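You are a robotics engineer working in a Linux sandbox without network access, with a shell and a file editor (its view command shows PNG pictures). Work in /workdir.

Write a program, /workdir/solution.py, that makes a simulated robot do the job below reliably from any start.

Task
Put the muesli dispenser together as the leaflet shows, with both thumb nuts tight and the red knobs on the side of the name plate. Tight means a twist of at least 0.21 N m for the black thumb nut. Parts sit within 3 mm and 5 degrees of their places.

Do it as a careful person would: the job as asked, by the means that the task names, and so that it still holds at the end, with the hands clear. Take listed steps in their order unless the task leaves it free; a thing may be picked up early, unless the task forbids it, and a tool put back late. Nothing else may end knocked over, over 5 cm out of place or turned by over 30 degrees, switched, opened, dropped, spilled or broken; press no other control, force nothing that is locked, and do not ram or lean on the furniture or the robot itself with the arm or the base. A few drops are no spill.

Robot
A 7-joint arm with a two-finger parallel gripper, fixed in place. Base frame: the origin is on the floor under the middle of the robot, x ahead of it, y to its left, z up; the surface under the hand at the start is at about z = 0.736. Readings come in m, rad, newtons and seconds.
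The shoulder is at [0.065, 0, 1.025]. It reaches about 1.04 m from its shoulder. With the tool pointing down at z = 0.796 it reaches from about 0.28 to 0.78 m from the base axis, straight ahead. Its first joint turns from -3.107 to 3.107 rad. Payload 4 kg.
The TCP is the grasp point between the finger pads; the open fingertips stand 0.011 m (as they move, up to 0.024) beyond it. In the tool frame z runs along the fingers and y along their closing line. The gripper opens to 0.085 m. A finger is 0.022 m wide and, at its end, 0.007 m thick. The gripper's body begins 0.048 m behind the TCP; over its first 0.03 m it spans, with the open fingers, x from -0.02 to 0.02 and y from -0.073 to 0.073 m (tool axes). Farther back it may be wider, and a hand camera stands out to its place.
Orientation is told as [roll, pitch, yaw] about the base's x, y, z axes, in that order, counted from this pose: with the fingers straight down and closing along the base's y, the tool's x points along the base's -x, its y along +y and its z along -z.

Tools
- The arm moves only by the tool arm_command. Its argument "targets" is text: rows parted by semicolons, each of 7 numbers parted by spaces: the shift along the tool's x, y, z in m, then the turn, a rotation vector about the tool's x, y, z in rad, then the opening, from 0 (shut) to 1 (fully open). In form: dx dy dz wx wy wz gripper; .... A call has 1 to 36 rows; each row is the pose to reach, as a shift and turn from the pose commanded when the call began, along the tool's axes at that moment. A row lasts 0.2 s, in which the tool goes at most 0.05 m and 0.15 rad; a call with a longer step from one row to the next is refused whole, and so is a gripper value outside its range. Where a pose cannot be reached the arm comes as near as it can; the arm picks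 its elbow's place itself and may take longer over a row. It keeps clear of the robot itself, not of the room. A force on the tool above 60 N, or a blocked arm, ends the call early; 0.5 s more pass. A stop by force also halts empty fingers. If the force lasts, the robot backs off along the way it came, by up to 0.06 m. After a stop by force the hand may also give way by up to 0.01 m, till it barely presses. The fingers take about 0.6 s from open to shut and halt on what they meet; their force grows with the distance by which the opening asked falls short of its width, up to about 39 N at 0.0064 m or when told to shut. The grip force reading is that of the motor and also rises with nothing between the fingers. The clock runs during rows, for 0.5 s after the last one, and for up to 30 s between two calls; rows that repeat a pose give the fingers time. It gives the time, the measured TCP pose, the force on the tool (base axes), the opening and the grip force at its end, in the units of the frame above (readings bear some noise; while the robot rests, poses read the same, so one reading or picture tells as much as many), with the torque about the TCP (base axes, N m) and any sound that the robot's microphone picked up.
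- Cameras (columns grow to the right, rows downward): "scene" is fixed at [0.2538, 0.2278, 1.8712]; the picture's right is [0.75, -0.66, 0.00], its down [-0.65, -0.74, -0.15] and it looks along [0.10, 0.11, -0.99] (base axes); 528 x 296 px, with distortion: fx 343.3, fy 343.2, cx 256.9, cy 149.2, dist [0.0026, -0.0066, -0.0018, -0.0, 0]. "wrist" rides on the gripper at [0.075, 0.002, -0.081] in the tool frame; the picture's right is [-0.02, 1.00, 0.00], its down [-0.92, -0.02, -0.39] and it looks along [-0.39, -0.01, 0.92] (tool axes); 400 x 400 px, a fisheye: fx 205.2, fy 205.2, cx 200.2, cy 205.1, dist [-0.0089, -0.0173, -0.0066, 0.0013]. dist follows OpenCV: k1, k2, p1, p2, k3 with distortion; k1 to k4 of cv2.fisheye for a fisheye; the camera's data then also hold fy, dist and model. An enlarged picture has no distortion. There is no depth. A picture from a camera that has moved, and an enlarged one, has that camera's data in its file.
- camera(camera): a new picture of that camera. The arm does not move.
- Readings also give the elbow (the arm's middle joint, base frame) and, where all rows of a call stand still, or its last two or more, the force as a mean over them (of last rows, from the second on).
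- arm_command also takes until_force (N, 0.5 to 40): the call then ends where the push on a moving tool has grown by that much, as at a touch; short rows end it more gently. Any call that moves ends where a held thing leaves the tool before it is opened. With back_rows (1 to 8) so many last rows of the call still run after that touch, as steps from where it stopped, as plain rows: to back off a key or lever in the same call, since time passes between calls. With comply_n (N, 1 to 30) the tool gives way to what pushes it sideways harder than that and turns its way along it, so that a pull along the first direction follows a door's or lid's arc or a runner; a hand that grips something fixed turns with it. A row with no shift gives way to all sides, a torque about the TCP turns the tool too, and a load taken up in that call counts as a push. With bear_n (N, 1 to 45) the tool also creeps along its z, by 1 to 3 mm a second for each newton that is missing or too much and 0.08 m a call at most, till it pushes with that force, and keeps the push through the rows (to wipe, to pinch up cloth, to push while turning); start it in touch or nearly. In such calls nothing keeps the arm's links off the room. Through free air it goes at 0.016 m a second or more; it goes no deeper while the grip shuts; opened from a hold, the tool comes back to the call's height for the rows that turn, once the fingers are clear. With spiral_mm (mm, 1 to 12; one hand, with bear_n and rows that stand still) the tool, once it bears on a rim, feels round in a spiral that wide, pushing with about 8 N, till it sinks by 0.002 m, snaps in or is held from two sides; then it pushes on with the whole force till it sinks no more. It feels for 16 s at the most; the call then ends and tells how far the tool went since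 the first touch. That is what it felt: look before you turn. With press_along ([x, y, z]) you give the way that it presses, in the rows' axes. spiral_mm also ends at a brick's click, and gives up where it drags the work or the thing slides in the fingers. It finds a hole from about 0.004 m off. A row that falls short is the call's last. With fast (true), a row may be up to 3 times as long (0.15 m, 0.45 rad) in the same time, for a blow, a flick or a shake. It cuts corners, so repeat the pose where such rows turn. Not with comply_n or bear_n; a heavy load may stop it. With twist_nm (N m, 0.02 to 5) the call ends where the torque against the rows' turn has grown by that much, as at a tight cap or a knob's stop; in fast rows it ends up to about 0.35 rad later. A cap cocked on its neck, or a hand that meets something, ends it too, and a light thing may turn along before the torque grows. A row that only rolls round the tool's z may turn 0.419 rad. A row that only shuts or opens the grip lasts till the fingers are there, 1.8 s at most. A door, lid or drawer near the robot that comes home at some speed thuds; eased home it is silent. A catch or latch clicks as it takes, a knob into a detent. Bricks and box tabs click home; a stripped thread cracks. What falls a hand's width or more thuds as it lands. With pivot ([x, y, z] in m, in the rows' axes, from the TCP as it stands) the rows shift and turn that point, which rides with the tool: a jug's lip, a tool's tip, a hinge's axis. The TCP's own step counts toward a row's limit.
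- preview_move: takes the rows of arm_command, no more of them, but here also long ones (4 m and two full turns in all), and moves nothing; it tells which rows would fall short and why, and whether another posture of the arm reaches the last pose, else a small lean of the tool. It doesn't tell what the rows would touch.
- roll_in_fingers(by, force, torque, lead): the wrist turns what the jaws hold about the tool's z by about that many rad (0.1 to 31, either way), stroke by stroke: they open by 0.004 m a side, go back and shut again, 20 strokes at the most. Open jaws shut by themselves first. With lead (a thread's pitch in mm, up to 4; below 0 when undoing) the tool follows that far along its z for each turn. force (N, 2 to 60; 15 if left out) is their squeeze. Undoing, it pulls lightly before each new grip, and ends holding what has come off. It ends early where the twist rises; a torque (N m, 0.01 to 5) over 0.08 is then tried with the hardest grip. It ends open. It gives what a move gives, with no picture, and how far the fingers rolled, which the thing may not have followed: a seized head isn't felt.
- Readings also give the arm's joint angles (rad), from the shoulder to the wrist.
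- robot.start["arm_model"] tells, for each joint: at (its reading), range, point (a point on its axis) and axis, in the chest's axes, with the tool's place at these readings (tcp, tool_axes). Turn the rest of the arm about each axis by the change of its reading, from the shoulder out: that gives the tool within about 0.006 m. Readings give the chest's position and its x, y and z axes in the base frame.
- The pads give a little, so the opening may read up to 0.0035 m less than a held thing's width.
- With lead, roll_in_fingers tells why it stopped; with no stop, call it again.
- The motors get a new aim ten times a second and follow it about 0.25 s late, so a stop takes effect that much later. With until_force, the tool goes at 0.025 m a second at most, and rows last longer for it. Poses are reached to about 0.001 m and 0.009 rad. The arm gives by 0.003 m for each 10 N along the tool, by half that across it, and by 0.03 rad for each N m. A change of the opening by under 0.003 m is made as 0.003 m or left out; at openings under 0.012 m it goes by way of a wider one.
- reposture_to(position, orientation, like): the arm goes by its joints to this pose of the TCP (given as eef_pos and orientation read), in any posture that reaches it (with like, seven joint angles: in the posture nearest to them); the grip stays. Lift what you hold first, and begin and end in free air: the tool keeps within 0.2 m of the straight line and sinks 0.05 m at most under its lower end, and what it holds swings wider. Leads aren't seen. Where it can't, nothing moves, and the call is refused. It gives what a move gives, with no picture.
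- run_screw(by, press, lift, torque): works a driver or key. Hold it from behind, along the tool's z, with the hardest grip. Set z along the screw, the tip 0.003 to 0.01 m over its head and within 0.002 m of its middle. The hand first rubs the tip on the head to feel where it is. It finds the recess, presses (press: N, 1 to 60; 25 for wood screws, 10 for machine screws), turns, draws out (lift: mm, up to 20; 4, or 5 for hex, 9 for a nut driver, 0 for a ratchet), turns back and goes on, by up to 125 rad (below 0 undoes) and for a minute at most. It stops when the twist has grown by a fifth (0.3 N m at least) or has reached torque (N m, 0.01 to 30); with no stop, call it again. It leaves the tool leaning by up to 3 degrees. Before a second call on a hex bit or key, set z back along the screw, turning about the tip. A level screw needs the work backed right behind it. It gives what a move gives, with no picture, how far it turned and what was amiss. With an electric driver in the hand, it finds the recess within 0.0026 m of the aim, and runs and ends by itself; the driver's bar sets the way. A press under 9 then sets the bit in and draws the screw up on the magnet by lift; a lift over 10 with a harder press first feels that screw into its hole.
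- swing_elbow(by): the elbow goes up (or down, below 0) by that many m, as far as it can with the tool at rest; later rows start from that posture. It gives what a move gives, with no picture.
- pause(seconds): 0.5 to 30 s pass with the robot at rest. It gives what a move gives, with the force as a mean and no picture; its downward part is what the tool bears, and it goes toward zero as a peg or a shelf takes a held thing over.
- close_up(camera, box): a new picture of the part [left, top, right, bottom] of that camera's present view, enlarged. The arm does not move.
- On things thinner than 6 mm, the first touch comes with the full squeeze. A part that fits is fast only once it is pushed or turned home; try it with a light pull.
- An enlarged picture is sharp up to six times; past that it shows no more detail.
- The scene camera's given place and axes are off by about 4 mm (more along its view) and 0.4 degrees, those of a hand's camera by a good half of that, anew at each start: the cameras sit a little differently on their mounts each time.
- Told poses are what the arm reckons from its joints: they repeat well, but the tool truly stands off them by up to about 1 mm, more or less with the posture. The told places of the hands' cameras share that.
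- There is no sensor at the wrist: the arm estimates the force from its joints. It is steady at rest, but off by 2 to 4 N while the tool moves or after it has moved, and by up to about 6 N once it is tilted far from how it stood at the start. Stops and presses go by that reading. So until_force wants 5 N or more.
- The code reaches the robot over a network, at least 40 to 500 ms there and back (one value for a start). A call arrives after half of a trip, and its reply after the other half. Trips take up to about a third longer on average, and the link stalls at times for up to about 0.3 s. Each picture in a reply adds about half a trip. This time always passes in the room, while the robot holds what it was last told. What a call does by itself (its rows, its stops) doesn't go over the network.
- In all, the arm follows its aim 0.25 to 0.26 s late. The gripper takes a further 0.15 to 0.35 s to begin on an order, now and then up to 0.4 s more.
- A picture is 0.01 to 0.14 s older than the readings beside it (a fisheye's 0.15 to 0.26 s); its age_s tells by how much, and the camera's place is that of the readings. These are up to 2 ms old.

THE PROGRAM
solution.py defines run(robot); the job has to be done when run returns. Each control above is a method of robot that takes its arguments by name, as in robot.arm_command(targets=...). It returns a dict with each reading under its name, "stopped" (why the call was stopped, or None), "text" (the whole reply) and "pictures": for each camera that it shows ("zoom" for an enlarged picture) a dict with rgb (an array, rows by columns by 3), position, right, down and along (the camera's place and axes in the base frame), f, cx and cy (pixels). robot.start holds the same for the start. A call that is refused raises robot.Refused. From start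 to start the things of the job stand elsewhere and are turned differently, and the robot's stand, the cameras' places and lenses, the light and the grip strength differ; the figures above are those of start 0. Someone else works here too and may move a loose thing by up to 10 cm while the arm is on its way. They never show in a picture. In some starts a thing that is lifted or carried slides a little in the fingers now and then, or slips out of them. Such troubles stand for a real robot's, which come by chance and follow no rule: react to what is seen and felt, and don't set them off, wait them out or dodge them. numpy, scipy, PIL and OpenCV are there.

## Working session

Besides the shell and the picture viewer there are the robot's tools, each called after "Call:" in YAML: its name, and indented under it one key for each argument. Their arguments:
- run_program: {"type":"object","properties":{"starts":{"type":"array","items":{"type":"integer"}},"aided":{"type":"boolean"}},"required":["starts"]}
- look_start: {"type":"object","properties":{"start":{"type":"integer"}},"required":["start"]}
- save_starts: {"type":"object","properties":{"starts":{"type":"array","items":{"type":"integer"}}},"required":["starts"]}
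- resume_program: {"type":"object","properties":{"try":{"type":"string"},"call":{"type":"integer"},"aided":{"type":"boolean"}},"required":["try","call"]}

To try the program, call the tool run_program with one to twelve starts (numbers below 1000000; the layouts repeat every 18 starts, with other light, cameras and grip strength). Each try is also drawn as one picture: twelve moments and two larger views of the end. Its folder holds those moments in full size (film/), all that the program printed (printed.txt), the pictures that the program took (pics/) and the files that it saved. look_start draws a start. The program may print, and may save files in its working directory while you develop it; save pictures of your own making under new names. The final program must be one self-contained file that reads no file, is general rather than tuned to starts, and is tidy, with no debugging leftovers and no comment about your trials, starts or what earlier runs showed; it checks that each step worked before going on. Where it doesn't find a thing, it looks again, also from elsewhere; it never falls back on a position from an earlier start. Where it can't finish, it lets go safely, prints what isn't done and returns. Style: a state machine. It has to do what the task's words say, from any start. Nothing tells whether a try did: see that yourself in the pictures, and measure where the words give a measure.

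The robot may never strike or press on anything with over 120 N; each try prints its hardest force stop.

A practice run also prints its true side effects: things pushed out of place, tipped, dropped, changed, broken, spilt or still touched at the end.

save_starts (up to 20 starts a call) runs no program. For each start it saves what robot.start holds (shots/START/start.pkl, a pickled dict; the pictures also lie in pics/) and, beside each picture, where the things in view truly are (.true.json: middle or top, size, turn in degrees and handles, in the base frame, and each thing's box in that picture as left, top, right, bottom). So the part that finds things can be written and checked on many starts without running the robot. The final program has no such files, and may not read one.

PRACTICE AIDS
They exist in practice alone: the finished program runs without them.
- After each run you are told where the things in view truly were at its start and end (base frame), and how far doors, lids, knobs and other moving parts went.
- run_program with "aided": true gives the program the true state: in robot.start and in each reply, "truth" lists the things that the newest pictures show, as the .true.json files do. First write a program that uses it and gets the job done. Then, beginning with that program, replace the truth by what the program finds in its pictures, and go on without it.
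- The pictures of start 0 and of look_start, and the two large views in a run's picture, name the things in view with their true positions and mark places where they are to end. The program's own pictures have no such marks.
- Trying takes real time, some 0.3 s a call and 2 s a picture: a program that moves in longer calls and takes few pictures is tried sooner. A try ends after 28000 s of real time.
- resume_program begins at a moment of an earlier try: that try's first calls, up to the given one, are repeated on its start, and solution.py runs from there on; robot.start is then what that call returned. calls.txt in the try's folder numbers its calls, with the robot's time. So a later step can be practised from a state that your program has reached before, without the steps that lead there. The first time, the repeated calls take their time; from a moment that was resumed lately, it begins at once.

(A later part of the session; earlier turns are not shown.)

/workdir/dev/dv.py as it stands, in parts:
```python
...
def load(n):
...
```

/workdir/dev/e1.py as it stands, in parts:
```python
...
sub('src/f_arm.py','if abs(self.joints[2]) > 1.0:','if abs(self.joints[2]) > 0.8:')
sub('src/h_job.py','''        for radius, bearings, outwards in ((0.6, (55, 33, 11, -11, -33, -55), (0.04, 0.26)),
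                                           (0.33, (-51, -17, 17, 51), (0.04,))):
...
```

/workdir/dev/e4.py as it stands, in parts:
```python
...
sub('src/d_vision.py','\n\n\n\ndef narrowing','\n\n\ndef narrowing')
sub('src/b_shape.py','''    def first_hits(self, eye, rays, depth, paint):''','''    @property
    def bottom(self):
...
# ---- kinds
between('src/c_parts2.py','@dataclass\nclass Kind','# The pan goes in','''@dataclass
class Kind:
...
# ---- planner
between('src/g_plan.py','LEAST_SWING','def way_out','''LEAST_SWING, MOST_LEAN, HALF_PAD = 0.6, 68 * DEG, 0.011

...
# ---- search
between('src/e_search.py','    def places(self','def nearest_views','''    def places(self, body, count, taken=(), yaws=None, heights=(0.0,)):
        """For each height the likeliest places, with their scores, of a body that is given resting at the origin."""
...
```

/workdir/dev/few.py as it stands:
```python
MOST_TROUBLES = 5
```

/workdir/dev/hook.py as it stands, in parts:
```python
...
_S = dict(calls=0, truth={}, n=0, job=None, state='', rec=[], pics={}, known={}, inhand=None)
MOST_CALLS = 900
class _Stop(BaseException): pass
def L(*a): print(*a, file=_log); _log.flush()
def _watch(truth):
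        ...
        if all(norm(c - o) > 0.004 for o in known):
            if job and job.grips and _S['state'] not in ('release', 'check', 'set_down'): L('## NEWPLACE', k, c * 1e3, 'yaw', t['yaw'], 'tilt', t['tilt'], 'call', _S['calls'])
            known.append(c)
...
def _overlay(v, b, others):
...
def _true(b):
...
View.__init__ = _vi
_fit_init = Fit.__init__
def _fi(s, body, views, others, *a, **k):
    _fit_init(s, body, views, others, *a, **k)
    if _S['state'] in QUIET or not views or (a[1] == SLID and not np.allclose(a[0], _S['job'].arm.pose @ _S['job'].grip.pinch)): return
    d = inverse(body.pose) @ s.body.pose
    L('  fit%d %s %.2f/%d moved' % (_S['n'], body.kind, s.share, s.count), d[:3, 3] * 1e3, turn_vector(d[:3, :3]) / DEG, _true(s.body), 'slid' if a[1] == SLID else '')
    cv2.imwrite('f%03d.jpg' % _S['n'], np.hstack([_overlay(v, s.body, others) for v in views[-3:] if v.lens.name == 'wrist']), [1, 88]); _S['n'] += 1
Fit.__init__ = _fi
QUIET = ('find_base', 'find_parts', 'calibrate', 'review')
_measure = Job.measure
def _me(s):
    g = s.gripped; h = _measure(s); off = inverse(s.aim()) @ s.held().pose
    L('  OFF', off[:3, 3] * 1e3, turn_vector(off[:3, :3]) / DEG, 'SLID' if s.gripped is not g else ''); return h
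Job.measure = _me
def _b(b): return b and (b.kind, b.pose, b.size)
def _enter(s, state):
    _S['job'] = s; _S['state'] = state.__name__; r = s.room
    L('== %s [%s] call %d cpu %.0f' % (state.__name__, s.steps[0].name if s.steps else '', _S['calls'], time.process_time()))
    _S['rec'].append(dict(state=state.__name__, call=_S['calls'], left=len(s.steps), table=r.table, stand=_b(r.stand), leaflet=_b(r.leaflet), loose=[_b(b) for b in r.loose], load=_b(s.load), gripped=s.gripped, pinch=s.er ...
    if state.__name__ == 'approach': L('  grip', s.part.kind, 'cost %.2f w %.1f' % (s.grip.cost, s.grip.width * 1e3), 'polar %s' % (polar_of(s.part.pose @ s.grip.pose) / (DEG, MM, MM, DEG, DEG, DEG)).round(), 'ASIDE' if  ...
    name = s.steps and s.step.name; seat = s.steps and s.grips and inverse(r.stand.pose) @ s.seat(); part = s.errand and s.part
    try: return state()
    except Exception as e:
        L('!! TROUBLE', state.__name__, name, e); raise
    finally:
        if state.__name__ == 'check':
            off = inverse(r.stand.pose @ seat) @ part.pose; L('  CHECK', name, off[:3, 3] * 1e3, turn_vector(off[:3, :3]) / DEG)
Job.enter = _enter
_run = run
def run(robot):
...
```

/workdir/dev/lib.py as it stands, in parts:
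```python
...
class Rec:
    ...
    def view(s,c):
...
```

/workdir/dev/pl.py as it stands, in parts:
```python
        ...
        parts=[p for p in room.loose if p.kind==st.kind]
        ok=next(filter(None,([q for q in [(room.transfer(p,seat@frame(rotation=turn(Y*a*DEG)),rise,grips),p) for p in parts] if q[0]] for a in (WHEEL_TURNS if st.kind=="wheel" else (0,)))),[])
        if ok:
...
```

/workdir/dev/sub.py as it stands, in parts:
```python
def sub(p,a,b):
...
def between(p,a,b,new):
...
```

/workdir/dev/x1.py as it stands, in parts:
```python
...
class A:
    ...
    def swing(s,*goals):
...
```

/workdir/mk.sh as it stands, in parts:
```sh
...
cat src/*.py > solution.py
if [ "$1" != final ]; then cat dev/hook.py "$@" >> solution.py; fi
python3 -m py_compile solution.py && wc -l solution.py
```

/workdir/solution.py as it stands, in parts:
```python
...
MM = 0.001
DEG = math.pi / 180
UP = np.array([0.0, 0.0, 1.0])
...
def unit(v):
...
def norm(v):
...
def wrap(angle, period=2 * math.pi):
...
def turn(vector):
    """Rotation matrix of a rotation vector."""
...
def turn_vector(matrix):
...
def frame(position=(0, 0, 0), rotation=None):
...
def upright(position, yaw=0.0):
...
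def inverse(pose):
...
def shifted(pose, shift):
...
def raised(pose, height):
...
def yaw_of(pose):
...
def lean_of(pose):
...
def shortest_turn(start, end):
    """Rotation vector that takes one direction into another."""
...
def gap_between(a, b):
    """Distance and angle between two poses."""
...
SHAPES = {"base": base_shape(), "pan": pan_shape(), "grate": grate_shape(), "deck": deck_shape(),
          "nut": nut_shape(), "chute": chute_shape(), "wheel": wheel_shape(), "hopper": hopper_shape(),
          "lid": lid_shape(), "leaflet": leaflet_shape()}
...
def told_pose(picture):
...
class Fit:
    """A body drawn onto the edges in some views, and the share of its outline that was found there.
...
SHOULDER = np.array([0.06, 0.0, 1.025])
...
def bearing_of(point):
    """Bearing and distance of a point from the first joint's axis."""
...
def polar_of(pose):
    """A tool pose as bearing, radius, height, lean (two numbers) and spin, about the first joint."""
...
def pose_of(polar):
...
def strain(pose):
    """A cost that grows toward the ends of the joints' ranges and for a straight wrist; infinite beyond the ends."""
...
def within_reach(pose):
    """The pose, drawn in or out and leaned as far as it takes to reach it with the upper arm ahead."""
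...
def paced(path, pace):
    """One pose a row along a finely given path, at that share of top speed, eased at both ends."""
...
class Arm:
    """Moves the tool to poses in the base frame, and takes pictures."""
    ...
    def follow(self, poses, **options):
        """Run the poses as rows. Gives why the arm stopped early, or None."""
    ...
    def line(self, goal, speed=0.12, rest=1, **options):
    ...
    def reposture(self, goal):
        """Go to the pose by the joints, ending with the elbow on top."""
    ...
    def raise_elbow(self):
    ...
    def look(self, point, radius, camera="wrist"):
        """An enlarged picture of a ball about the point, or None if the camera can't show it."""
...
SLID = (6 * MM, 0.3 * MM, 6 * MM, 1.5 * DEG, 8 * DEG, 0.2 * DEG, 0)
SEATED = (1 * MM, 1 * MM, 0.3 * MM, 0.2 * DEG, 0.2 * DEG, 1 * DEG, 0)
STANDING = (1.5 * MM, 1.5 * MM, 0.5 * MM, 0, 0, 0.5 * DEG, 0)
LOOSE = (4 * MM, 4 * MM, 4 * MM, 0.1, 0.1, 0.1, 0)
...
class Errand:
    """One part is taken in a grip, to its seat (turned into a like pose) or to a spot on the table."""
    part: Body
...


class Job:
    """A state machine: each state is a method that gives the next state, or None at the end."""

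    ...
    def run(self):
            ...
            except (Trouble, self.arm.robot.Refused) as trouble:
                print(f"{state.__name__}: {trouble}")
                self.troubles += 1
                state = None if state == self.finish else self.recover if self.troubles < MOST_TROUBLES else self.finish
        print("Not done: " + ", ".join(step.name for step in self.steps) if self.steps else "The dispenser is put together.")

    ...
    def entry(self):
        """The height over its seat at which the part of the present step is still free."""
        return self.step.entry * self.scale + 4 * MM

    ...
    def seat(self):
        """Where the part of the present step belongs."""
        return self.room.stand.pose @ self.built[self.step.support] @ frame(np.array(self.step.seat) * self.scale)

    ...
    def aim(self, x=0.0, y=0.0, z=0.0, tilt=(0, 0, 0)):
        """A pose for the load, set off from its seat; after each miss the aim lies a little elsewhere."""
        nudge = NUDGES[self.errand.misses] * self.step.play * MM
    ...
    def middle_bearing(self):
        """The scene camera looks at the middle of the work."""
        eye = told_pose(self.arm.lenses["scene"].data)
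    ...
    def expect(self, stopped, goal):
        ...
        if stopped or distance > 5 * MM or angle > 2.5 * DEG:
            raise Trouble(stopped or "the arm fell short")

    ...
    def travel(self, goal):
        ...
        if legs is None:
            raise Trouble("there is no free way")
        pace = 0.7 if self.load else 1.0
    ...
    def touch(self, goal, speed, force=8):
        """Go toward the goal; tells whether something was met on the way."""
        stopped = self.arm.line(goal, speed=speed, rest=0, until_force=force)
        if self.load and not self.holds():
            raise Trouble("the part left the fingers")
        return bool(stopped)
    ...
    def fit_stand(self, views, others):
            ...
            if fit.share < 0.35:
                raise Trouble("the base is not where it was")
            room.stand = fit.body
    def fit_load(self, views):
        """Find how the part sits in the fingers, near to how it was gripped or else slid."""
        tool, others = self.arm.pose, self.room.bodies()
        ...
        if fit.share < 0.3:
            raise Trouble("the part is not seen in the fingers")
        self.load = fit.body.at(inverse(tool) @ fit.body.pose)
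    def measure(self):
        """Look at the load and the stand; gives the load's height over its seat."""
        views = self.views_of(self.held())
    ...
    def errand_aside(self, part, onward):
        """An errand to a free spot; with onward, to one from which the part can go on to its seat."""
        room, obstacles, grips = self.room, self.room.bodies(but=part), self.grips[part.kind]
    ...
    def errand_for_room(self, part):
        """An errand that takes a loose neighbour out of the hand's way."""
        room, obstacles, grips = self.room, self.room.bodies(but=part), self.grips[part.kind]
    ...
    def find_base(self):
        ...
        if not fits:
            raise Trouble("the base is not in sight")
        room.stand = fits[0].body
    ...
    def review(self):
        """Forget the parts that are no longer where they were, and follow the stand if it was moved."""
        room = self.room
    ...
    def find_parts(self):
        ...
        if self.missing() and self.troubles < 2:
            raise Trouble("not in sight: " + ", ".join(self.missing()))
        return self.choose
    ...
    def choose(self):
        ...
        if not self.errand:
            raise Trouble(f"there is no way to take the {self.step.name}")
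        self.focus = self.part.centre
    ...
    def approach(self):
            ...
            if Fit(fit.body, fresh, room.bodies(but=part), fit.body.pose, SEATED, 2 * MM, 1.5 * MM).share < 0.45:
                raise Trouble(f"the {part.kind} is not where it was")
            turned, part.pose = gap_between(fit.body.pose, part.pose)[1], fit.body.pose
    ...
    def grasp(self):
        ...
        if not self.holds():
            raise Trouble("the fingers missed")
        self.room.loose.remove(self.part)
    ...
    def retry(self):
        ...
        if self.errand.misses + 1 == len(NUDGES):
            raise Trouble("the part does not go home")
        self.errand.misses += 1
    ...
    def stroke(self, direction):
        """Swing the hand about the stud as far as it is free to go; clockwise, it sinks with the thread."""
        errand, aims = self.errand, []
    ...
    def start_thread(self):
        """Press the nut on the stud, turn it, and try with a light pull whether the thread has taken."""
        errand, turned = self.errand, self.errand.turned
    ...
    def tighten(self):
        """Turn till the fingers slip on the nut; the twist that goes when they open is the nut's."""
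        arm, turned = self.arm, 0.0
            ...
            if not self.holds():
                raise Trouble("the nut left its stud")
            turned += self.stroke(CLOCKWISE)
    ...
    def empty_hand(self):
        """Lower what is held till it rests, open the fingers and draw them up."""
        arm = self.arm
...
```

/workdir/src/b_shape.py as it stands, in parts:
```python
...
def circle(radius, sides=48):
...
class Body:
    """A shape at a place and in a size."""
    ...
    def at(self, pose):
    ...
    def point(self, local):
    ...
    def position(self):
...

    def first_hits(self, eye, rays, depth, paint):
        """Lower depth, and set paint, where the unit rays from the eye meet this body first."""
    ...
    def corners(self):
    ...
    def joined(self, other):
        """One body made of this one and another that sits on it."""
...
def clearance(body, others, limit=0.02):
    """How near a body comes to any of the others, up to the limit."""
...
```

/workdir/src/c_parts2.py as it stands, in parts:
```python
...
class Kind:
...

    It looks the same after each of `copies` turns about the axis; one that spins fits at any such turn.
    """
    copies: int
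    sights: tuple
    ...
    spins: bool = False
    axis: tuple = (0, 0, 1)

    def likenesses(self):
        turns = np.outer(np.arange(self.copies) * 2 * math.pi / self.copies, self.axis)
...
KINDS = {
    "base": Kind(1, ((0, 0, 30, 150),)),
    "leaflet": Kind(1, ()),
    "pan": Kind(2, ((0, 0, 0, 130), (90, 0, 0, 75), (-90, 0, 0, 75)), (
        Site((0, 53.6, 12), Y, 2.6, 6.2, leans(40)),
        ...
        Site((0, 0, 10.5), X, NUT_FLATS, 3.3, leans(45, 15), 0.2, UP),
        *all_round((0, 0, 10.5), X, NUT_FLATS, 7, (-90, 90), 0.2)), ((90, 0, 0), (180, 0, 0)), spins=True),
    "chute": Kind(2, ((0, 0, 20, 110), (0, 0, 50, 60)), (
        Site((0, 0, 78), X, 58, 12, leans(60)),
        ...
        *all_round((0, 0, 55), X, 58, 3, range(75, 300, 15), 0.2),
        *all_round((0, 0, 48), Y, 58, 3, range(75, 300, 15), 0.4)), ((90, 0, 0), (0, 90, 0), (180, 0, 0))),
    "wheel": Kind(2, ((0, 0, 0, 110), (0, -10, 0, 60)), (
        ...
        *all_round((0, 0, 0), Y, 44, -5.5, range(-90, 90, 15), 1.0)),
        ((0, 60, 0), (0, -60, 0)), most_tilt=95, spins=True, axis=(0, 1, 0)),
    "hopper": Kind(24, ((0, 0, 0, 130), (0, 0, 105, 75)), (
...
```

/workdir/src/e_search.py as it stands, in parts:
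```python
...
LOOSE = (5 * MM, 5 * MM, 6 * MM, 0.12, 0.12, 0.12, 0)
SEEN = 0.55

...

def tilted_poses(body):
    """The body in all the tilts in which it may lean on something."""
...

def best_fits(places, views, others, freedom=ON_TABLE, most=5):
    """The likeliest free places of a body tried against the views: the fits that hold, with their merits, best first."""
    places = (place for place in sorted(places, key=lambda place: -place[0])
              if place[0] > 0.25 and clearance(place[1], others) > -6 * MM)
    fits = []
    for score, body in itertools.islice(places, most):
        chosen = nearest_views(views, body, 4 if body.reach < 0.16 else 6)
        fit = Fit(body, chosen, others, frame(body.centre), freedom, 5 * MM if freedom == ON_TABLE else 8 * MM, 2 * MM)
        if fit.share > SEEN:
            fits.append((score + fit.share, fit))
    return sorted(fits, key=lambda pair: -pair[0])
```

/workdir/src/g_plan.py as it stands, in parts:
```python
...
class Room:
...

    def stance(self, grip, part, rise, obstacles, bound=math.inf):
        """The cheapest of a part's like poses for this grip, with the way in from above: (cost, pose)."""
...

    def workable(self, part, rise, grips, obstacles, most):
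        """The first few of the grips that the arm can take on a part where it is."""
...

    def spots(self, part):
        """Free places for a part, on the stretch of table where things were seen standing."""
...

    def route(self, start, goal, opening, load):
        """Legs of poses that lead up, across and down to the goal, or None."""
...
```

```bash
cd /workdir; cp src/h_job.py tmp/h_job_old.py; cat > src/h_job.py <<'EOF'


# ------------------------------------------------------------------- the job

TABLE_ABOUT = 0.74
IN_HAND = (1.5 * MM, 0.3 * MM, 0.7 * MM, 0.7 * DEG, 3 * DEG, 0.2 * DEG, 0)
BY_A_WALL = (1.5 * MM, 0.3 * MM, 0.7 * MM, 2 * DEG, 3 * DEG, 0.5 * DEG, 0)
SLID = (6 * MM, 0.3 * MM, 6 * MM, 2 * DEG, 8 * DEG, 0.5 * DEG, 0)
SEATED = (1 * MM, 1 * MM, 0.3 * MM, 0.2 * DEG, 0.2 * DEG, 1 * DEG, 0)
STANDING = (1.5 * MM, 1.5 * MM, 0.5 * MM, 0, 0, 0.5 * DEG, 0)
# Ways in which a part may have slid: mm out of the fingers, degrees of sag and degrees of swing.
SLIDES = ((0, 0, 0), (6, 0, 0), (0, 0, 7), (0, 0, -7), (0, 0, 18), (0, 0, -18), (2, 6, 0), (2, -6, 0))
NUDGES = np.vstack([(0, 0), circle(1.3, 6)[[0, 3, 1, 4, 2, 5]], circle(2.3, 12)[1::2]])
CLOCKWISE, TIGHT = -1, 0.3
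MOST_ATTEMPTS = 16


class Trouble(Exception):
    """A step did not go as planned. The place, if there is one, wants another look."""

    def __init__(self, message, place=None):
        super().__init__(message)
        self.place = place


@dataclass
class Errand:
    """One part is taken in a grip, to its seat (turned into a like pose) or to a spot on the table."""
    part: Body
    grip: Grip
    turned: np.ndarray = None
    spot: np.ndarray = None
    misses: int = 0
    height: float = 0.0


def best_seen(fits):
    return max(fits, key=lambda fit: fit.share)


def likelier(expected, other):
    """The expected fit, unless the other one is clearly better seen."""
    return other if other.share > expected.share + (0.2 if other.body.shape.glossy else 0.1) else expected


class Job:
    """A state machine: each state is a method that gives the next state, or None at the end."""

    def __init__(self, robot):
        self.arm = Arm(robot)
        self.room = Room(TABLE_ABOUT)
        self.steps = leaflet_steps()
        self.built = {"base": np.eye(4)}
        self.grips = {}
        self.errand = self.load = self.gripped = self.focus = None
        self.views, self.mirages = [], []
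        self.attempts = 0

    def run(self):
        state = self.unfold
        while state:
            try:
                state = self.enter(state)
            except (Trouble, self.arm.robot.Refused) as trouble:
                print(f"{state.__name__}: {trouble}")
                self.focus = getattr(trouble, "place", None)
                self.attempts += 1
                state = None if state == self.finish else self.recover if self.attempts < MOST_ATTEMPTS else self.finish
        print("Not done: " + ", ".join(step.name for step in self.steps) if self.steps else "The dispenser is put together.")

    def enter(self, state):
        return state()

    # ---- what is known

    @property
    def step(self):
        return self.steps[0]

    @property
    def scale(self):
        return self.room.stand.size * MM

    @property
    def part(self):
        return self.errand.part

    @property
    def grip(self):
        return self.errand.grip

    @property
    def entry(self):
        """The height over its seat at which the part of the present step is still free."""
        return self.step.entry * self.scale + 4 * MM

    @property
    def short(self):
        return self.step.short * self.scale

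    @property
    def lead(self):
        """How far a nut sinks for each radian."""
        return THREAD_PITCH * self.scale / (2 * math.pi)

    def held(self):
        return self.load.at(self.arm.pose @ self.load.pose)

    def height(self):
        return self.held().position[2] - self.seat()[2, 3]

    def seat(self):
        """Where the part of the present step belongs."""
        return self.room.stand.pose @ self.built[self.step.support] @ frame(np.array(self.step.seat) * self.scale)

    def goals(self):
        """The poses in which the part of the present step may be let go."""
        turns = WHEEL_TURNS if self.step.kind == "wheel" else (0,)
        return [self.seat() @ frame(UP * self.short, turn(Y * angle * DEG)) for angle in turns]

    def turned_to(self, pose):
        return frame(rotation=(inverse(self.seat()) @ pose)[:3, :3])

    def aim(self, x=0.0, y=0.0, z=0.0, tilt=(0, 0, 0)):
        """A pose for the load, set off from its seat; after each miss the aim lies a little elsewhere."""
        nudge = NUDGES[self.errand.misses] * self.step.play * MM
        return raised(self.seat() @ frame((*nudge, 0)) @ self.errand.turned @ frame((x, y, 0), turn(tilt)), z)

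    def tool_for(self, pose):
        return pose @ inverse(self.load.pose)

    def sits(self, part, distance, angle):
        off, askew = misfit(part.kind, part.pose, self.seat())
        return off < distance and askew < angle

    def on_stud(self, part):
        offset = part.position - self.seat()[:3, 3]
        return part.kind == "nut" and norm(offset[:2]) < 3 * MM and self.sits(part, self.entry, 15 * DEG)

    def wanted(self):
        """The loose parts that the present step can use, the nearest to its seat first."""
        return sorted((body for body in self.room.loose if body.kind == self.step.kind),
                      key=lambda body: norm(body.position - self.seat()[:3, 3]))

    def missing(self):
        kinds = [step.kind for step in self.steps]
        for body in self.room.loose:
            kinds.remove(body.kind)
        return kinds

    def middle_bearing(self):
        """The scene camera looks at the middle of the work."""
        eye = told_pose(self.arm.lenses["scene"].data)
        return bearing_of(eye[:3, 3] + eye[:3, 2] * (self.room.table - eye[2, 3]) / eye[2, 2])[0]

    # ---- moving

    def expect(self, stopped, goal):
        distance, angle = gap_between(self.arm.pose, goal)
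        if stopped or distance > 6 * MM or angle > 3 * DEG:
            raise Trouble(stopped or "the arm fell short")

    def move(self, goal, **options):
        self.expect(self.arm.line(goal, **options), goal)

    def travel(self, goal):
        arm = self.arm
        legs = self.room.route(arm.pose, goal, arm.opening, self.load)
        if legs is None:
            raise Trouble("there is no free way")
        pace = 0.7 if self.load else 1.0
        rows = [pose for leg in legs if max(gap_between(leg[0], leg[-1])) > 1e-4 for pose in paced(leg, pace)]
        self.expect(arm.follow(rows + [goal] * 2), goal)

    def touch(self, goal, speed, force=8):
        """Go toward the goal; tells whether something was met on the way."""
        stopped = self.arm.line(goal, speed=speed, rest=0, touching=True, until_force=force)
        if self.load and not self.holds():
            raise Trouble("the part left the fingers")
        return bool(stopped)

    def holds(self):
        return self.arm.opening > 1 * MM and abs(self.arm.opening - self.grip.width) < 5 * MM

    def lookout(self, bearing, radius, height=0.39, lean=15 * DEG, spin=0.0):
        room = self.room
        pose = within_reach(pose_of([bearing, radius, room.table + height, 0, -lean, spin]))
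        for _ in range(12):
            if room.free_space(pose, self.arm.opening, room.bodies(), limit=0.04) < 0.03:
                pose = within_reach(raised(pose, 0.02))
        return pose

    def let_go(self, pose):
        """Leave the part in that pose and draw the fingers away."""
        arm = self.arm
        self.part.pose, self.load = pose, None
        self.room.loose.append(self.part)
        arm.grip(self.grip.gape)
        self.move(within_reach(shifted(arm.pose, way_out(arm.pose) * 0.05)), speed=0.06)

    # ---- looking

    def views_of(self, body):
        views = [self.arm.look(body.point(sight[:3]), sight[3] * body.size * MM) for sight in KINDS[body.kind].sights]
        return [view for view in views if view]

    def look_down(self, outward):
        spot = (self.arm.pose @ self.arm.eye)[:3, 3] * (1, 1, 0) + UP * self.room.table
        return self.arm.look(spot + unit((spot - SHOULDER) * (1, 1, 0)) * outward, 0.23)

    def chart(self):
        if self.focus is not None:
            return Chart(self.views, self.room.table, self.focus, 0.3)
        return Chart(self.views, self.room.table, np.mean([view.pose[:3, 3] for view in self.views], 0), 0.64)

    def fit_stand(self, views, others):
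        room = self.room
        stand = room.stand.at(raised(room.stand.pose, room.table - room.stand.position[2]))
        others = room.bodies(but=room.stand) + others
        fit = Fit(stand, views, others, stand.pose, STANDING)
        if fit.count > 40:
            if fit.share < 0.55:
                fit = likelier(fit, Fit(stand, views, others, stand.pose, ON_TABLE, 14 * MM))
            if fit.share < 0.3:
                raise Trouble("the base is not where it was", stand.position)
            room.stand = fit.body
        return fit

    def fit_part(self, part, views):
        """Find how a loose part lies; it may also be turned so that it looks nearly the same."""
        others, about = self.room.bodies(but=part), frame(part.centre)
        freedom = ON_TABLE if self.room.rests(part) else LOOSE
        fit = best_seen(Fit(start, views, others, about, freedom) for start in lookalikes(part))
        if fit.share < 0.7:
            fit = likelier(fit, Fit(fit.body, views, others, about, LOOSE, 10 * MM))
        return fit

    def fit_load(self, views):
        """Find how the part sits in the fingers, near to how it was gripped or else slid."""
        tool, others = self.arm.pose, self.room.bodies()
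        pinch, held = tool @ self.grip.pinch, self.load.at(tool @ self.gripped)
        freedom = BY_A_WALL if self.grip.width < 4 * MM else IN_HAND
        fit = Fit(held, views, others, pinch, freedom, max(4 * MM, 0.07 * held.reach))
        if fit.share < 0.75:
            slides = [pinch @ frame(UP * out * MM, turn((sag * DEG, swing * DEG, 0))) for out, sag, swing in SLIDES]
            slid = best_seen(Fit(held.at(slide @ inverse(pinch) @ held.pose), views, others, slide, SLID, 8 * MM)
                             for slide in slides)
            if likelier(fit, slid) is slid:
                fit, self.gripped = slid, inverse(tool) @ slid.body.pose
        if fit.share < 0.3:
            raise Trouble("the part is not seen in the fingers")
        self.load = fit.body.at(inverse(tool) @ fit.body.pose)
        return fit

    def fit_seated(self, part, views):
        """Find how a part lies that should be on its seat."""
        self.fit_stand(views, [])
        seat, others, axis = self.seat(), self.room.bodies(but=part), KINDS[part.kind].axis
        home = frame(seat[:3, 3], turn(shortest_turn(part.pose[:3, :3] @ axis, seat[:3, :3] @ axis)) @ part.pose[:3, :3])
        freedom = np.array(SEATED) + np.r_[0, 0, 0, axis, 0] * (10 * DEG if KINDS[part.kind].spins else 0)
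        fit = likelier(Fit(part.at(home), views, others, home, freedom, 3 * MM),
                       Fit(part, views, others, part.pose, LOOSE, 6 * MM))
        part.pose = fit.body.pose
        return fit

    def measure(self):
        """Look at the load and the stand; gives the load's height over its seat."""
        views = self.views_of(self.held())
        self.fit_load(views)
        self.fit_stand(views, [self.held()])
        return self.height()

    def sightings(self, kind, chart):
        """Fits for the parts of a kind, with their merits, in batches: the likelier ways of lying first."""
        bodies, body = self.room.bodies(), Body(kind, SHAPES[kind], frame(), self.room.stand.size)
        rests = rest_poses(body)
        for poses in (rests[:1], rests[1:]):
            yield best_fits([place for pose in poses for place in chart.places(pose, 5, bodies)], self.views, bodies)
        if kind == self.step.kind:
            places = [(0.6, body.at(raised(self.seat(), height))) for height in (0, self.entry - 4 * MM)]
            yield best_fits(places, self.views, bodies, LOOSE)
        if self.focus is not None:
            for poses, heights in ((rests, np.arange(1, 25, 2) * LAYER), (tilted_poses(body), (0, 3 * LAYER))):
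                places = [place for pose in poses for place in chart.places(pose, 3, heights=heights)]
                yield best_fits(places, self.views, bodies, LOOSE, 10)

    def find(self, kind, chart):
        """Note the missing parts of a kind; the search ends once they are seen beyond doubt."""
        room, count, rated, found = self.room, self.missing().count(kind), [], []
        for batch, sightings in enumerate(self.sightings(kind, chart) if count else ()):
            for merit, fit in sightings:
                fit.share -= 0.3 * any(fit.body.is_like(mirage) for mirage in self.mirages)
                rated.append((merit + fit.share - 0.06 * batch, fit))
            found = []
            for _, fit in sorted(rated, key=lambda pair: -pair[0]):
                others = room.loose + [other.body for other in found]
                apart = all(norm(fit.body.centre - other.centre) > 0.02 for other in others)
                if len(found) < count and apart and clearance(fit.body, [room.stand] + others) > -3 * MM:
                    found.append(fit)
            if sum(fit.share > 0.75 for fit in found) == count:
                break
        room.loose += [fit.body for fit in found]
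        return found

    # ---- choosing an errand

    def direct_errand(self, parts):
        for goal in self.goals():
            best, bound = None, math.inf
            for part in parts:
                plan = self.room.transfer(part, goal, self.entry, self.grips[part.kind], bound)
                if plan:
                    bound, grip, part.pose, left = plan
                    best = Errand(part, grip, self.turned_to(left))
            if best:
                return best
        return None

    def errand_aside(self, part, onward=False, rest=None):
        """An errand to a free spot; with onward, to one from which the part can go on to its seat."""
        room, obstacles, grips = self.room, self.room.bodies(but=part), self.grips[part.kind]
        rest = rest or resting(part)
        takers = room.workable(part, APPROACH, ranked(grips, part.kind, part.pose, rest.pose), obstacles, 8)
        leavers = (room.workable(part.at(goal), self.entry, ranked(grips, part.kind, goal), obstacles, 6)
                   for goal in self.goals())
        leavers = next(filter(None, leavers), []) if onward and takers else []
        for ways in room.standings(part, rest) if takers and (leavers or not onward) else ():
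            best, bound = None, math.inf
            for there in ways:
                later = min([grip.cost + room.stance(grip, there, APPROACH, obstacles)[0] for grip in leavers], default=0)
                plan = later < bound and room.transfer(part, there.pose, APPROACH, takers, bound - later)
                if plan:
                    bound, best = plan[0] + later, plan
            if best:
                part.pose = best[2]
                return Errand(part, best[1], spot=best[3])
        return None

    def errand_for_room(self, part):
        """An errand that takes a loose neighbour out of the hand's way."""
        room, obstacles = self.room, self.room.bodies(but=part)
        grips = ranked(self.grips[part.kind], part.kind, part.pose)
        if not room.workable(part, APPROACH, grips, obstacles, 1):
            for neighbour in sorted(room.loose, key=lambda body: norm(body.centre - part.centre))[1:5]:
                obstacles.remove(neighbour)
                if room.workable(part, APPROACH, grips, obstacles, 1):
                    return self.errand_aside(neighbour)
        return None

    def errands(self, parts):
        """What can be done for the present step, the most direct first."""
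        yield self.direct_errand(parts)
        for part in parts:
            yield self.errand_aside(part, onward=True)
        for part in parts:
            for rest in rest_poses(part):
                if lean_of(rest.pose) < lean_of(part.pose) - 30 * DEG:
                    yield self.errand_aside(part, rest=rest)
            yield self.errand_for_room(part)

    def spot_for_load(self):
        """A pose in which the held part can be put down: on a free spot, or else where it was."""
        for ways in self.room.standings(self.part, resting(self.part)):
            stances = [self.room.stance(self.grip, there, APPROACH, self.room.bodies()) for there in ways]
            pose = min(stances, key=lambda stance: stance[0])[1]
            if pose is not None:
                return pose
        return self.part.pose

    # ---- states: finding things

    def unfold(self):
        arm = self.arm
        arm.line(within_reach(raised(arm.pose, max(self.room.table + 0.39 - arm.pose[2, 3], 0))), speed=0.2)
        if arm.joints[1] < 0 or abs(arm.joints[2]) > 0.6:
            arm.reposture(self.lookout(self.middle_bearing(), 0.45))
        return self.survey

    def survey(self):
        self.views, self.focus = [], None
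        middle = self.middle_bearing() + (0, 7, -7)[self.attempts % 3] * DEG
        for radius, lean, bearings, outwards in ((0.6, 15, (55, 33, 11, -11, -33, -55), (0.04, 0.26)),
                                                 (0.35, 0, (-51, -17, 17, 51), (-0.02,))):
            for bearing in bearings:
                self.travel(self.lookout(middle + bearing * DEG, radius, lean=lean * DEG))
                self.views += filter(None, map(self.look_down, outwards))
        return self.review if self.grips else self.find_base

    def find_base(self):
        room, chart = self.room, self.chart()
        places = chart.places(Body("base", SHAPES["base"], frame(), 0.96), 3)
        room.stand = best_body(places, self.views, [], (*ON_TABLE[:2], 0.01, 0, 0, 0.1, 0.04))
        if not room.stand:
            raise Trouble("the base is not in sight")
        facing = self.middle_bearing() - math.pi / 2 + np.arange(-45, 45, 1.2) * DEG
        places = [place for size in np.arange(0.83, 1.04, 0.025) for place in
                  chart.places(Body("leaflet", SHAPES["leaflet"], frame(), size), 1, yaws=facing)]
        room.leaflet = best_body(places, self.views, [room.stand], (*ON_TABLE[:6], 0.02))
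        return self.calibrate

    def calibrate(self):
        room, views = self.room, []
        bearing, radius = bearing_of(room.stand.position)
        for spin, height, lean, inward in ((2.4, 0.27, 0, 0), (1.3, 0.22, 0.3, 0.1), (0, 0.36, 0.1, 0),
                                           (-1.3, 0.22, 0, 0.03), (-2.4, 0.26, 0.4, 0.1)):
            self.travel(self.lookout(bearing, min(radius - inward, 0.58), height, lean, spin))
            views += self.views_of(room.stand)
        calibrate(self.arm.lenses["wrist"], [room.stand], views + nearest_views(self.views, room.stand, 4), [])
        if min(share_seen(room.stand, [view], []) for view in views) < 0.45:
            self.arm.lenses["wrist"].error = np.eye(4)
            raise Trouble("the base is not where it was")
        room.table = room.stand.position[2]
        if room.leaflet:
            leaflet = room.leaflet.at(raised(room.leaflet.pose, room.table - room.leaflet.position[2]))
            room.leaflet = best_body([(1, leaflet)], self.views, [room.stand], (*ON_TABLE[:6], 0.02)) or leaflet
        self.grips = {kind: grips_for(kind, room.stand.size) for kind in KINDS}
        return self.find_parts

    def look_about(self):
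        self.views = []
        bearing, radius = bearing_of(self.focus)
        for aside, inward in ((-0.11, 0.12), (0, 0), (0.11, 0.12)):
            self.travel(self.lookout(bearing + aside / radius, np.clip(radius - inward, 0.33, 0.62)))
            self.views += filter(None, [self.arm.look(self.focus * (1, 1, 0) + UP * self.room.table, 0.23)])
        return self.review

    def review(self):
        """Forget the parts that are no longer where they were, and follow the stand if it was moved."""
        room = self.room
        for body in [room.stand] + room.loose:
            others = room.bodies(but=body)
            fit = Fit(body, nearest_views(self.views, body, 3), others, body.pose, SEATED, 3 * MM, 2 * MM)
            if fit.count > 30 and fit.share < 0.45:
                if body is room.stand:
                    room.stand = best_body(self.chart().places(resting(body), 3), self.views, others, ON_TABLE) or body
                else:
                    room.loose.remove(body)
        return self.find_parts

    def find_parts(self):
        chart = self.chart()
        for kind in ("deck", "pan", "grate", "hopper", "lid", "chute", "wheel", "nut"):
            self.find(kind, chart)
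        self.room.note_top()
        if self.missing() and self.focus is not None:
            return self.survey
        if self.step.kind in self.missing() or self.missing() and not self.attempts:
            raise Trouble("not in sight: " + ", ".join(self.missing()))
        self.focus = None
        return self.choose

    # ---- states: taking a part

    def choose(self):
        self.errand, self.views = None, []
        if not self.steps:
            return self.finish
        if self.focus is not None:
            return self.look_about
        if self.step.kind in self.missing():
            return self.survey
        if self.step.kind != "nut" and self.sits(self.wanted()[0], 6 * MM, 8 * DEG):
            return self.inspect
        return self.plan

    def plan(self):
        self.attempts += 1
        if self.attempts > MOST_ATTEMPTS:
            return self.finish
        parts = self.wanted()
        strays = [part for part in parts if not self.room.rests(part)]
        self.errand = next(filter(None, self.errands(strays[:1] or parts)), None)
        if not self.errand:
            raise Trouble(f"there is no way to take the {self.step.name}", (strays or parts)[0].centre)
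        return self.approach

    def approach(self):
        room, part, views = self.room, self.part, []
        for height in (OVERVIEW, APPROACH):
            tool = part.pose @ self.grip.pose
            self.travel(within_reach(shifted(tool, way_out(tool) * height)))
            if height == OVERVIEW:
                self.arm.raise_elbow()
                self.arm.grip(self.grip.gape)
            fresh = self.views_of(part)
            views += fresh
            found = self.fit_part(part, views).body
            if share_seen(found, fresh, room.bodies(but=part)) < 0.45:
                room.loose.remove(part)
                self.mirages.append(part)
                raise Trouble(f"the {part.kind} is not where it was")
            turned, part.pose = gap_between(found.pose, part.pose)[1], found.pose
            if self.on_stud(part):
                part.pose = upright(part.position, yaw_of(part.pose))
            if turned > 40 * DEG or not room.admits(part.pose @ self.grip.pose, self.grip.gape, part):
                return self.plan
        return self.grasp

    def grasp(self):
        arm, tool = self.arm, self.part.pose @ self.grip.pose
        self.touch(tool, 0.025, force=10)
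        if gap_between(arm.pose, tool)[0] > 4 * MM:
            raise Trouble("something is in the fingers' way")
        arm.grip(0)
        if not self.holds():
            raise Trouble("the fingers missed")
        self.room.loose.remove(self.part)
        self.gripped = frame((inverse(arm.pose) @ tool)[:3, 3] * (1, 0, 1)) @ inverse(self.grip.pose)
        self.load = self.part.at(self.gripped)
        return self.tighten if self.on_stud(self.part) else self.lift

    def lift(self):
        above = raised(self.arm.pose, APPROACH)
        if self.room.rests(self.part):
            self.move(above, speed=0.08)
        elif self.touch(above, 0.025, force=15):
            raise Trouble("the part is caught")
        self.fit_load(self.views_of(self.held()))
        return self.bring if self.errand.spot is None else self.set_down

    def set_down(self):
        spot = self.errand.spot
        self.travel(within_reach(self.tool_for(raised(spot, 0.03))))
        self.fit_load(self.views_of(self.held()))
        if not self.touch(self.tool_for(raised(spot, 4 * MM)), 0.025):
            self.touch(self.tool_for(raised(spot, -1 * MM)), 0.006)
        self.let_go(spot)
        return self.choose

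    # ---- states: fitting a part

    def bring(self):
        self.travel(within_reach(self.tool_for(self.aim(z=self.entry + HOVER))))
        return self.align

    def align(self):
        arm = self.arm
        for attempt in range(6):
            low = self.measure() < self.entry + 4 * MM
            miss = np.linalg.norm((self.held().corners() - self.load.at(self.aim()).corners())[:, :2], axis=1).max()
            if not self.room.admits(self.tool_for(self.aim(z=self.short + 1 * MM)), self.grip.width):
                raise Trouble("the part has slid too far in the fingers")
            if low and miss < (0.4 * self.step.play + 0.25 * attempt) * MM:
                break
            # The arm makes no very short moves, so each correction goes by way of a pose higher up.
            above, goal = (self.tool_for(self.aim(z=self.entry + more)) for more in (8 * MM, 0))
            self.expect(arm.follow(paced([arm.pose, above], 0.2) + paced([above, goal], 0.15) + [goal]), goal)
        return self.start_thread if self.step.kind == "nut" else self.insert

    def insert(self):
        for x, y, z, *tilt in CORNER_FIRST if self.step.kind == "pan" else ((0, 0, self.step.short + 3, 0, 0),):
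            met = self.touch(self.tool_for(self.aim(x * MM, y * MM, z * self.scale, np.array([*tilt, 0]) * DEG)), 0.015)
        if not met or self.height() < self.short + 5 * MM:
            self.touch(self.tool_for(self.aim(z=self.short - 0.7 * MM)), 0.006)
        return self.release if self.measure() < max(self.short + 1 * MM, 2.7 * MM) else self.retry

    def retry(self):
        self.move(raised(self.arm.pose, max(self.entry - self.height(), 4 * MM)), speed=0.04)
        if self.errand.misses + 1 == len(NUDGES):
            raise Trouble("the part does not go home")
        self.errand.misses += 1
        return self.align

    def stroke(self, direction):
        """Swing the hand about the stud as far as it is free to go; clockwise, it sinks with the thread."""
        errand, aims = self.errand, []
        lead = self.lead if direction == CLOCKWISE else 0
        for angle in np.arange(0, 3.3, 0.1):
            aim = self.aim(z=max(errand.height - lead * angle, 0), tilt=UP * direction * angle)
            tool = self.tool_for(aim)
            if aims and (strain(tool) > 0.6 or direction * polar_of(tool)[5] > 1.6
                         or self.room.free_space(tool, self.grip.gape, self.room.bodies(), limit=2 * MM) < 0):
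                break
            aims.append(aim)
        tools = [self.tool_for(aim) for aim in aims]
        self.expect(self.arm.follow(paced([self.arm.pose] + tools, 1.0), touching=True), tools[-1])
        errand.turned, errand.height = self.turned_to(aims[-1]), aims[-1][2, 3] - self.seat()[2, 3]
        return 0.1 * (len(aims) - 1)

    def start_thread(self):
        """Press the nut on the stud, turn it, and try with a light pull whether the thread has taken."""
        errand, turned = self.errand, self.errand.turned
        self.touch(self.tool_for(self.aim(z=self.entry - 8 * MM)), 0.005, force=6)
        errand.height = self.height()
        self.stroke(CLOCKWISE)
        self.move(self.tool_for(self.aim(z=errand.height + 1 * MM)), speed=0.005, touching=True)
        if not self.touch(self.tool_for(self.aim(z=errand.height + 6 * MM)), 0.004, force=6):
            errand.turned = turned
            return self.retry
        self.move(self.tool_for(self.aim(z=errand.height + 0.5 * MM)), speed=0.005, touching=True)
        self.let_go(raised(self.seat() @ errand.turned, errand.height))
        return self.plan

    def tighten(self):
        """Turn till the fingers slip on the nut; the twist that goes when they open is the nut's."""
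        arm, errand, turned, twist = self.arm, self.errand, 0.0, 0.0
        errand.turned, errand.height = self.turned_to(self.part.pose), max(self.height(), 0)
        self.load = self.load.at(inverse(arm.pose) @ self.aim(z=errand.height))
        needed = errand.height / self.lead
        for _ in range(80):
            turned += self.stroke(CLOCKWISE)
            held = arm.torque[2]
            arm.grip(self.grip.gape)
            twist = max(twist, held - arm.torque[2]) if turned > needed else 0.0
            if twist > TIGHT or turned > needed + 15:
                break
            self.stroke(-CLOCKWISE)
            arm.grip(0)
            if not self.holds():
                raise Trouble("the nut left its stud")
        print(f"The fingers slip on the {self.step.name} at about {twist:.2f} N m.")
        self.let_go(self.aim())
        return self.check

    def release(self):
        self.let_go(self.held().pose)
        return self.check

    def seen_home(self):
        part = self.wanted()[0]
        self.views += self.views_of(part)
        fit = self.fit_seated(part, self.views)
        if fit.share < 0.3:
            raise Trouble(f"the {self.step.name} is not seen in its place", part.centre)
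        return self.sits(part, (1.5 if part.kind == "nut" else 2.6) * MM, 4 * DEG)

    def check(self):
        return self.accept if self.seen_home() else self.inspect

    def inspect(self):
        """Look at the seat from a little way off."""
        part = self.wanted()[0]
        bearing, radius = bearing_of(part.centre)
        top = part.corners()[:, 2].max() - self.room.table
        self.travel(self.lookout(bearing, radius - 0.15, top + 0.06, 25 * DEG))
        return self.accept if self.seen_home() else self.plan

    def accept(self):
        room, part = self.room, self.wanted()[0]
        local, seat = inverse(room.stand.pose) @ part.pose, inverse(room.stand.pose) @ self.seat()
        self.built[self.step.name] = upright((*local[:2, 3], seat[2, 3]), wrap(yaw_of(local), math.pi))
        room.loose.remove(part)
        room.stand = room.stand.joined(part)
        self.steps.pop(0)
        self.attempts, self.mirages = 0, []
        return self.choose

    # ---- states: when something went wrong, and the end

    def recover(self):
        arm = self.arm
        if self.errand:
            self.grip.cost += 0.1
        if self.load and self.holds() and self.errand.spot is None:
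            self.errand.spot = self.spot_for_load()
            if not self.touch(within_reach(raised(arm.pose, APPROACH)), 0.025, force=12):
                return self.set_down
        if self.errand and self.focus is None:
            self.focus = (self.held() if self.load else self.part).centre
        self.empty_hand()
        self.errand = None
        arm.raise_elbow()
        return self.survey if self.focus is None else self.look_about

    def empty_hand(self):
        """Lower what is held till it rests, open the fingers and draw them up."""
        arm = self.arm
        if self.load and self.holds():
            arm.line(raised(arm.pose, self.room.table - self.held().bottom), speed=0.025, until_force=8)
        self.load = None
        if arm.asked == 0:
            arm.grip(max(self.grip.gape, arm.opening + 0.012))
        arm.line(within_reach(shifted(arm.pose, way_out(arm.pose) * APPROACH)), speed=0.025, until_force=15)

    def finish(self):
        self.empty_hand()
        self.travel(self.lookout(self.middle_bearing() + 0.9, 0.38, 0.45))


def run(robot):
    Job(robot).run()
EOF
cat > dev/e5.py <<'EOF'
from sub import *
sub('src/b_shape.py','''    def first_hits(self, eye''','''    def is_like(self, other):
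        distance, angle = misfit(self.kind, self.pose, other.pose)
        return self.kind == other.kind and distance < 6 * MM and angle < 10 * DEG

    def first_hits(self, eye''')
sub('src/c_parts2.py','''    It looks the same after each of `copies` turns about the axis; one that spins fits at any such turn.
''','''    It looks the same after each of `copies` turns about the axis; one that spins fits at any such turn.
    After the turns (degrees) that are called lookalikes it looks nearly the same.
''')
sub('src/c_parts2.py','''    axis: tuple = (0, 0, 1)
''','''    axis: tuple = (0, 0, 1)
    lookalikes: tuple = ()
''')
sub('src/c_parts2.py','''((90, 0, 0), (180, 0, 0)), spins=True),
    "chute"''','''((90, 0, 0), (180, 0, 0)), spins=True,
        lookalikes=((0, 0, 10), (0, 0, -10), (180, 0, 0))),
    "chute"''')
sub('src/c_parts2.py','''((90, 0, 0), (0, 90, 0), (180, 0, 0))),''','''((90, 0, 0), (0, 90, 0), (180, 0, 0)),
        lookalikes=((0, 0, 90),)),''')
sub('src/c_parts2.py','''spins=True, axis=(0, 1, 0)),''','''spins=True, axis=(0, 1, 0), lookalikes=((0, 60, 0), (0, -60, 0))),''')
sub('src/e_search.py','''def tilted_poses(body):''','''def lookalikes(body):
    about = body.seat(body.shape.centre)
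    return [body.at(about @ frame(rotation=turn(np.array(turn_by) * DEG)) @ inverse(about) @ body.pose)
            for turn_by in ((0, 0, 0), *KINDS[body.kind].lookalikes)]


def tilted_poses(body):''')
between('src/e_search.py','def best_fits(',None,'''def best_fits(places, views, others, freedom=ON_TABLE, most=5):
    """The likeliest free places of a body tried against the views: the fits that hold, with their merits.

    A loose body is one that lies or leans on another.
    """
    gap, widest = (8 * MM, 8 * MM) if freedom == LOOSE else (math.inf, 5 * MM)
    places = (place for place in sorted(places, key=lambda place: -place[0])
              if place[0] > 0.25 and -6 * MM < clearance(place[1], others) < gap)
    fits = []
    for score, body in itertools.islice(places, most):
        chosen = nearest_views(views, body, 4 if body.reach < 0.16 else 6)
        fit = Fit(body, chosen, others, frame(body.centre), freedom, widest, 2 * MM)
        if fit.share > SEEN:
            fits.append((score + fit.share, fit))
    return fits


def best_body(places, views, others, freedom):
    fits = best_fits(places, views, others, freedom, 3)
    return max(fits, key=lambda pair: pair[0])[1].body if fits else None


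def share_seen(body, views, others):
    """How much of a body's outline the views show about where it is thought to be."""
    return Fit(body, views, others, body.pose, SEATED, 2.5 * MM, 1.5 * MM).share
''')
sub('src/e_search.py','SEEN = 0.55','SEATED = (1 * MM, 1 * MM, 0.3 * MM, 0.2 * DEG, 0.2 * DEG, 1 * DEG, 0)\nSEEN = 0.55')
sub('src/h_job.py','SEATED = (1 * MM, 1 * MM, 0.3 * MM, 0.2 * DEG, 0.2 * DEG, 1 * DEG, 0)\n','')
between('src/g_plan.py','    def workable(','    def spots(','''    def workable(self, part, rise, ranking, obstacles, most):
        """The first few of the ranked grips that the arm can take on a part where it is."""
        fitting = (grip for _, grip in ranking if self.stance(grip, part, rise, obstacles)[1] is not None)
        return list(itertools.islice(fitting, most))

''')
sub('src/g_plan.py','''    def route(self''','''    def standings(self, part, rest):
        """For each free spot, the ways round in which a part can lie there in the given pose of rest."""
        yaws = [0.0] if len(yaws_for(rest)) == 1 else np.arange(0, 2 * math.pi, 30 * DEG)
        return [[part.at(upright(spot, yaw) @ rest.pose) for yaw in yaws] for spot in self.spots(part)]

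    def route(self''')
sub('src/g_plan.py','''    def stance(self''','''    def admits(self, tool, opening, part=None):
        """Whether the hand can still get to a pose that was planned as free."""
        return strain(tool) < math.inf and self.free_space(tool, opening, self.bodies(but=part), limit=1 * MM) > -1 * MM

    def stance(self''')
# hook
between('dev/hook.py','_fit_init = Fit.__init__','_measure = Job.measure','''_fit_init = Fit.__init__
def _fi(s, body, views, others, *a, **k):
    _fit_init(s, body, views, others, *a, **k); s._views, s._others, s._from, s._free = list(views), others, body.pose, tuple(a[1])
Fit.__init__ = _fi
def _show(tag, s):
    d = inverse(s._from) @ s.body.pose
    L('  %s%d %s %.2f/%d moved' % (tag, _S['n'], s.body.kind, s.share, s.count), d[:3, 3] * 1e3, turn_vector(d[:3, :3]) / DEG, _true(s.body), {SLID: 'SLID', LOOSE: 'LOOSE'}.get(s._free, ''))
    if s._views: cv2.imwrite('f%03d.jpg' % _S['n'], np.hstack([_overlay(v, s.body, s._others) for v in s._views[-3:]]), [1, 88])
    _S['n'] += 1
def _wrap(name):
    f = getattr(Job, name)
    def g(s, *a):
        fit = f(s, *a); _show(name, fit); return fit
    setattr(Job, name, g)
for _n in ('fit_stand', 'fit_part', 'fit_load', 'fit_seated'): _wrap(_n)
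_find = Job.find
def _fd(s, kind, chart):
    t0 = time.process_time(); found = _find(s, kind, chart)
    for fit in found:
        L('  found', kind, fit.body.centre * 1e3, 'lean %.0f share %.2f cpu %.0f' % (lean_of(fit.body.pose) / DEG, fit.share, time.process_time() - t0))
        if s.attempts: _show('find', fit)
    return found
Job.find = _fd
''')
sub('dev/hook.py','MOST_CALLS = 900','MOST_CALLS = 1500\nMOST_TROUBLES = 8')
between('dev/hook.py','    name = s.steps and s.step.name','Job.enter = _enter','''    name = s.steps and s.step.name
    if state.__name__ == 'accept':
        off = inverse(s.seat()) @ s.wanted()[0].pose; L('  ACCEPT', name, off[:3, 3] * 1e3, 'askew %.1f' % (misfit(s.step.kind, s.wanted()[0].pose, s.seat())[1] / DEG))
    try: return state()
    except Exception as e:
        L('!! TROUBLE', state.__name__, name, e); _S['troubles'] = _S.get('troubles', 0) + 1
        if _S['troubles'] >= MOST_TROUBLES: s.attempts = 99
        raise
''')
sub('dev/hook.py',"not in ('release', 'check', 'set_down')","not in ('release', 'check', 'set_down', 'inspect')")
sub('dev/pl.py',"seat@frame(rotation=turn(Y*a*DEG))","seat@frame(UP*st.short*sc,turn(Y*a*DEG))")
EOF
cd dev && python3 e5.py && cd .. && echo "MOST_TROUBLES = 6" > dev/few.py && ./mk.sh dev/few.py && python3 -m pyflakes solution.py 2>/dev/null | head; cd dev; timeout 500 python3 pl.py 0 3 4 6
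```

```text
2223 solution.py
0 L pa 0.6/0 gr 2.7/50 de 0.1/0 nu 0.5/0 NU NO(0,38) ch 0.0/0 ch 0.1/0 wh 0.3/0 WH NO(10,9) ho 0.0/0 ho 0.5/30 li 0.1/0 li 0.1/0 t11
3 L pa 0.6/0 gr 1.9/45 de 0.0/0 nu 0.5/0 nu 0.5/0 ch 0.0/0 ch 0.0/0 wh 0.4/0 wh 0.4/0 ho 0.4/20 ho 0.4/20 li 0.3/10 li 0.7/35 t9
4   pa 0.7/0 gr 2.1/45 de 0.3/0 nu 0.5/0 nu 0.6/5 ch 0.0/0 ch 0.1/0 wh 0.4/0 wh 0.4/0 ho 0.0/0 ho 0.5/30 li 0.1/0 li 0.1/0 t10
6   pa 0.6/0 gr 1.8/45 de 0.2/0 nu 0.5/0 nu 0.5/0 ch 0.0/0 ch 0.4/20 wh 0.3/0 wh 1.7/0 ho 0.0/0 ho 0.5/30 li 0.1/0 li 0.1/0 t11
```

```bash
cd /workdir; wc -l solution.py src/h_job.py; tail -3 solution.py; grep -n "def admits\|def standings\|def lookalikes\|def share_seen\|def is_like" solution.py; ls runs | tail -2
```

```text
  2223 solution.py
   680 src/h_job.py
  2903 total
    L('END real %.0f' % (time.time() - t0))
    pickle.dump(dict(rec=_S['rec'], pics=_S['pics'], truth=_S['truth']), open('rec.pkl', 'wb'))
MOST_TROUBLES = 6
229:    def is_like(self, other):
997:def lookalikes(body):
1049:def share_seen(body, views, others):
1330:    def admits(self, tool, opening, part=None):
1393:    def standings(self, part, rest):
015_start114
015_start115
```

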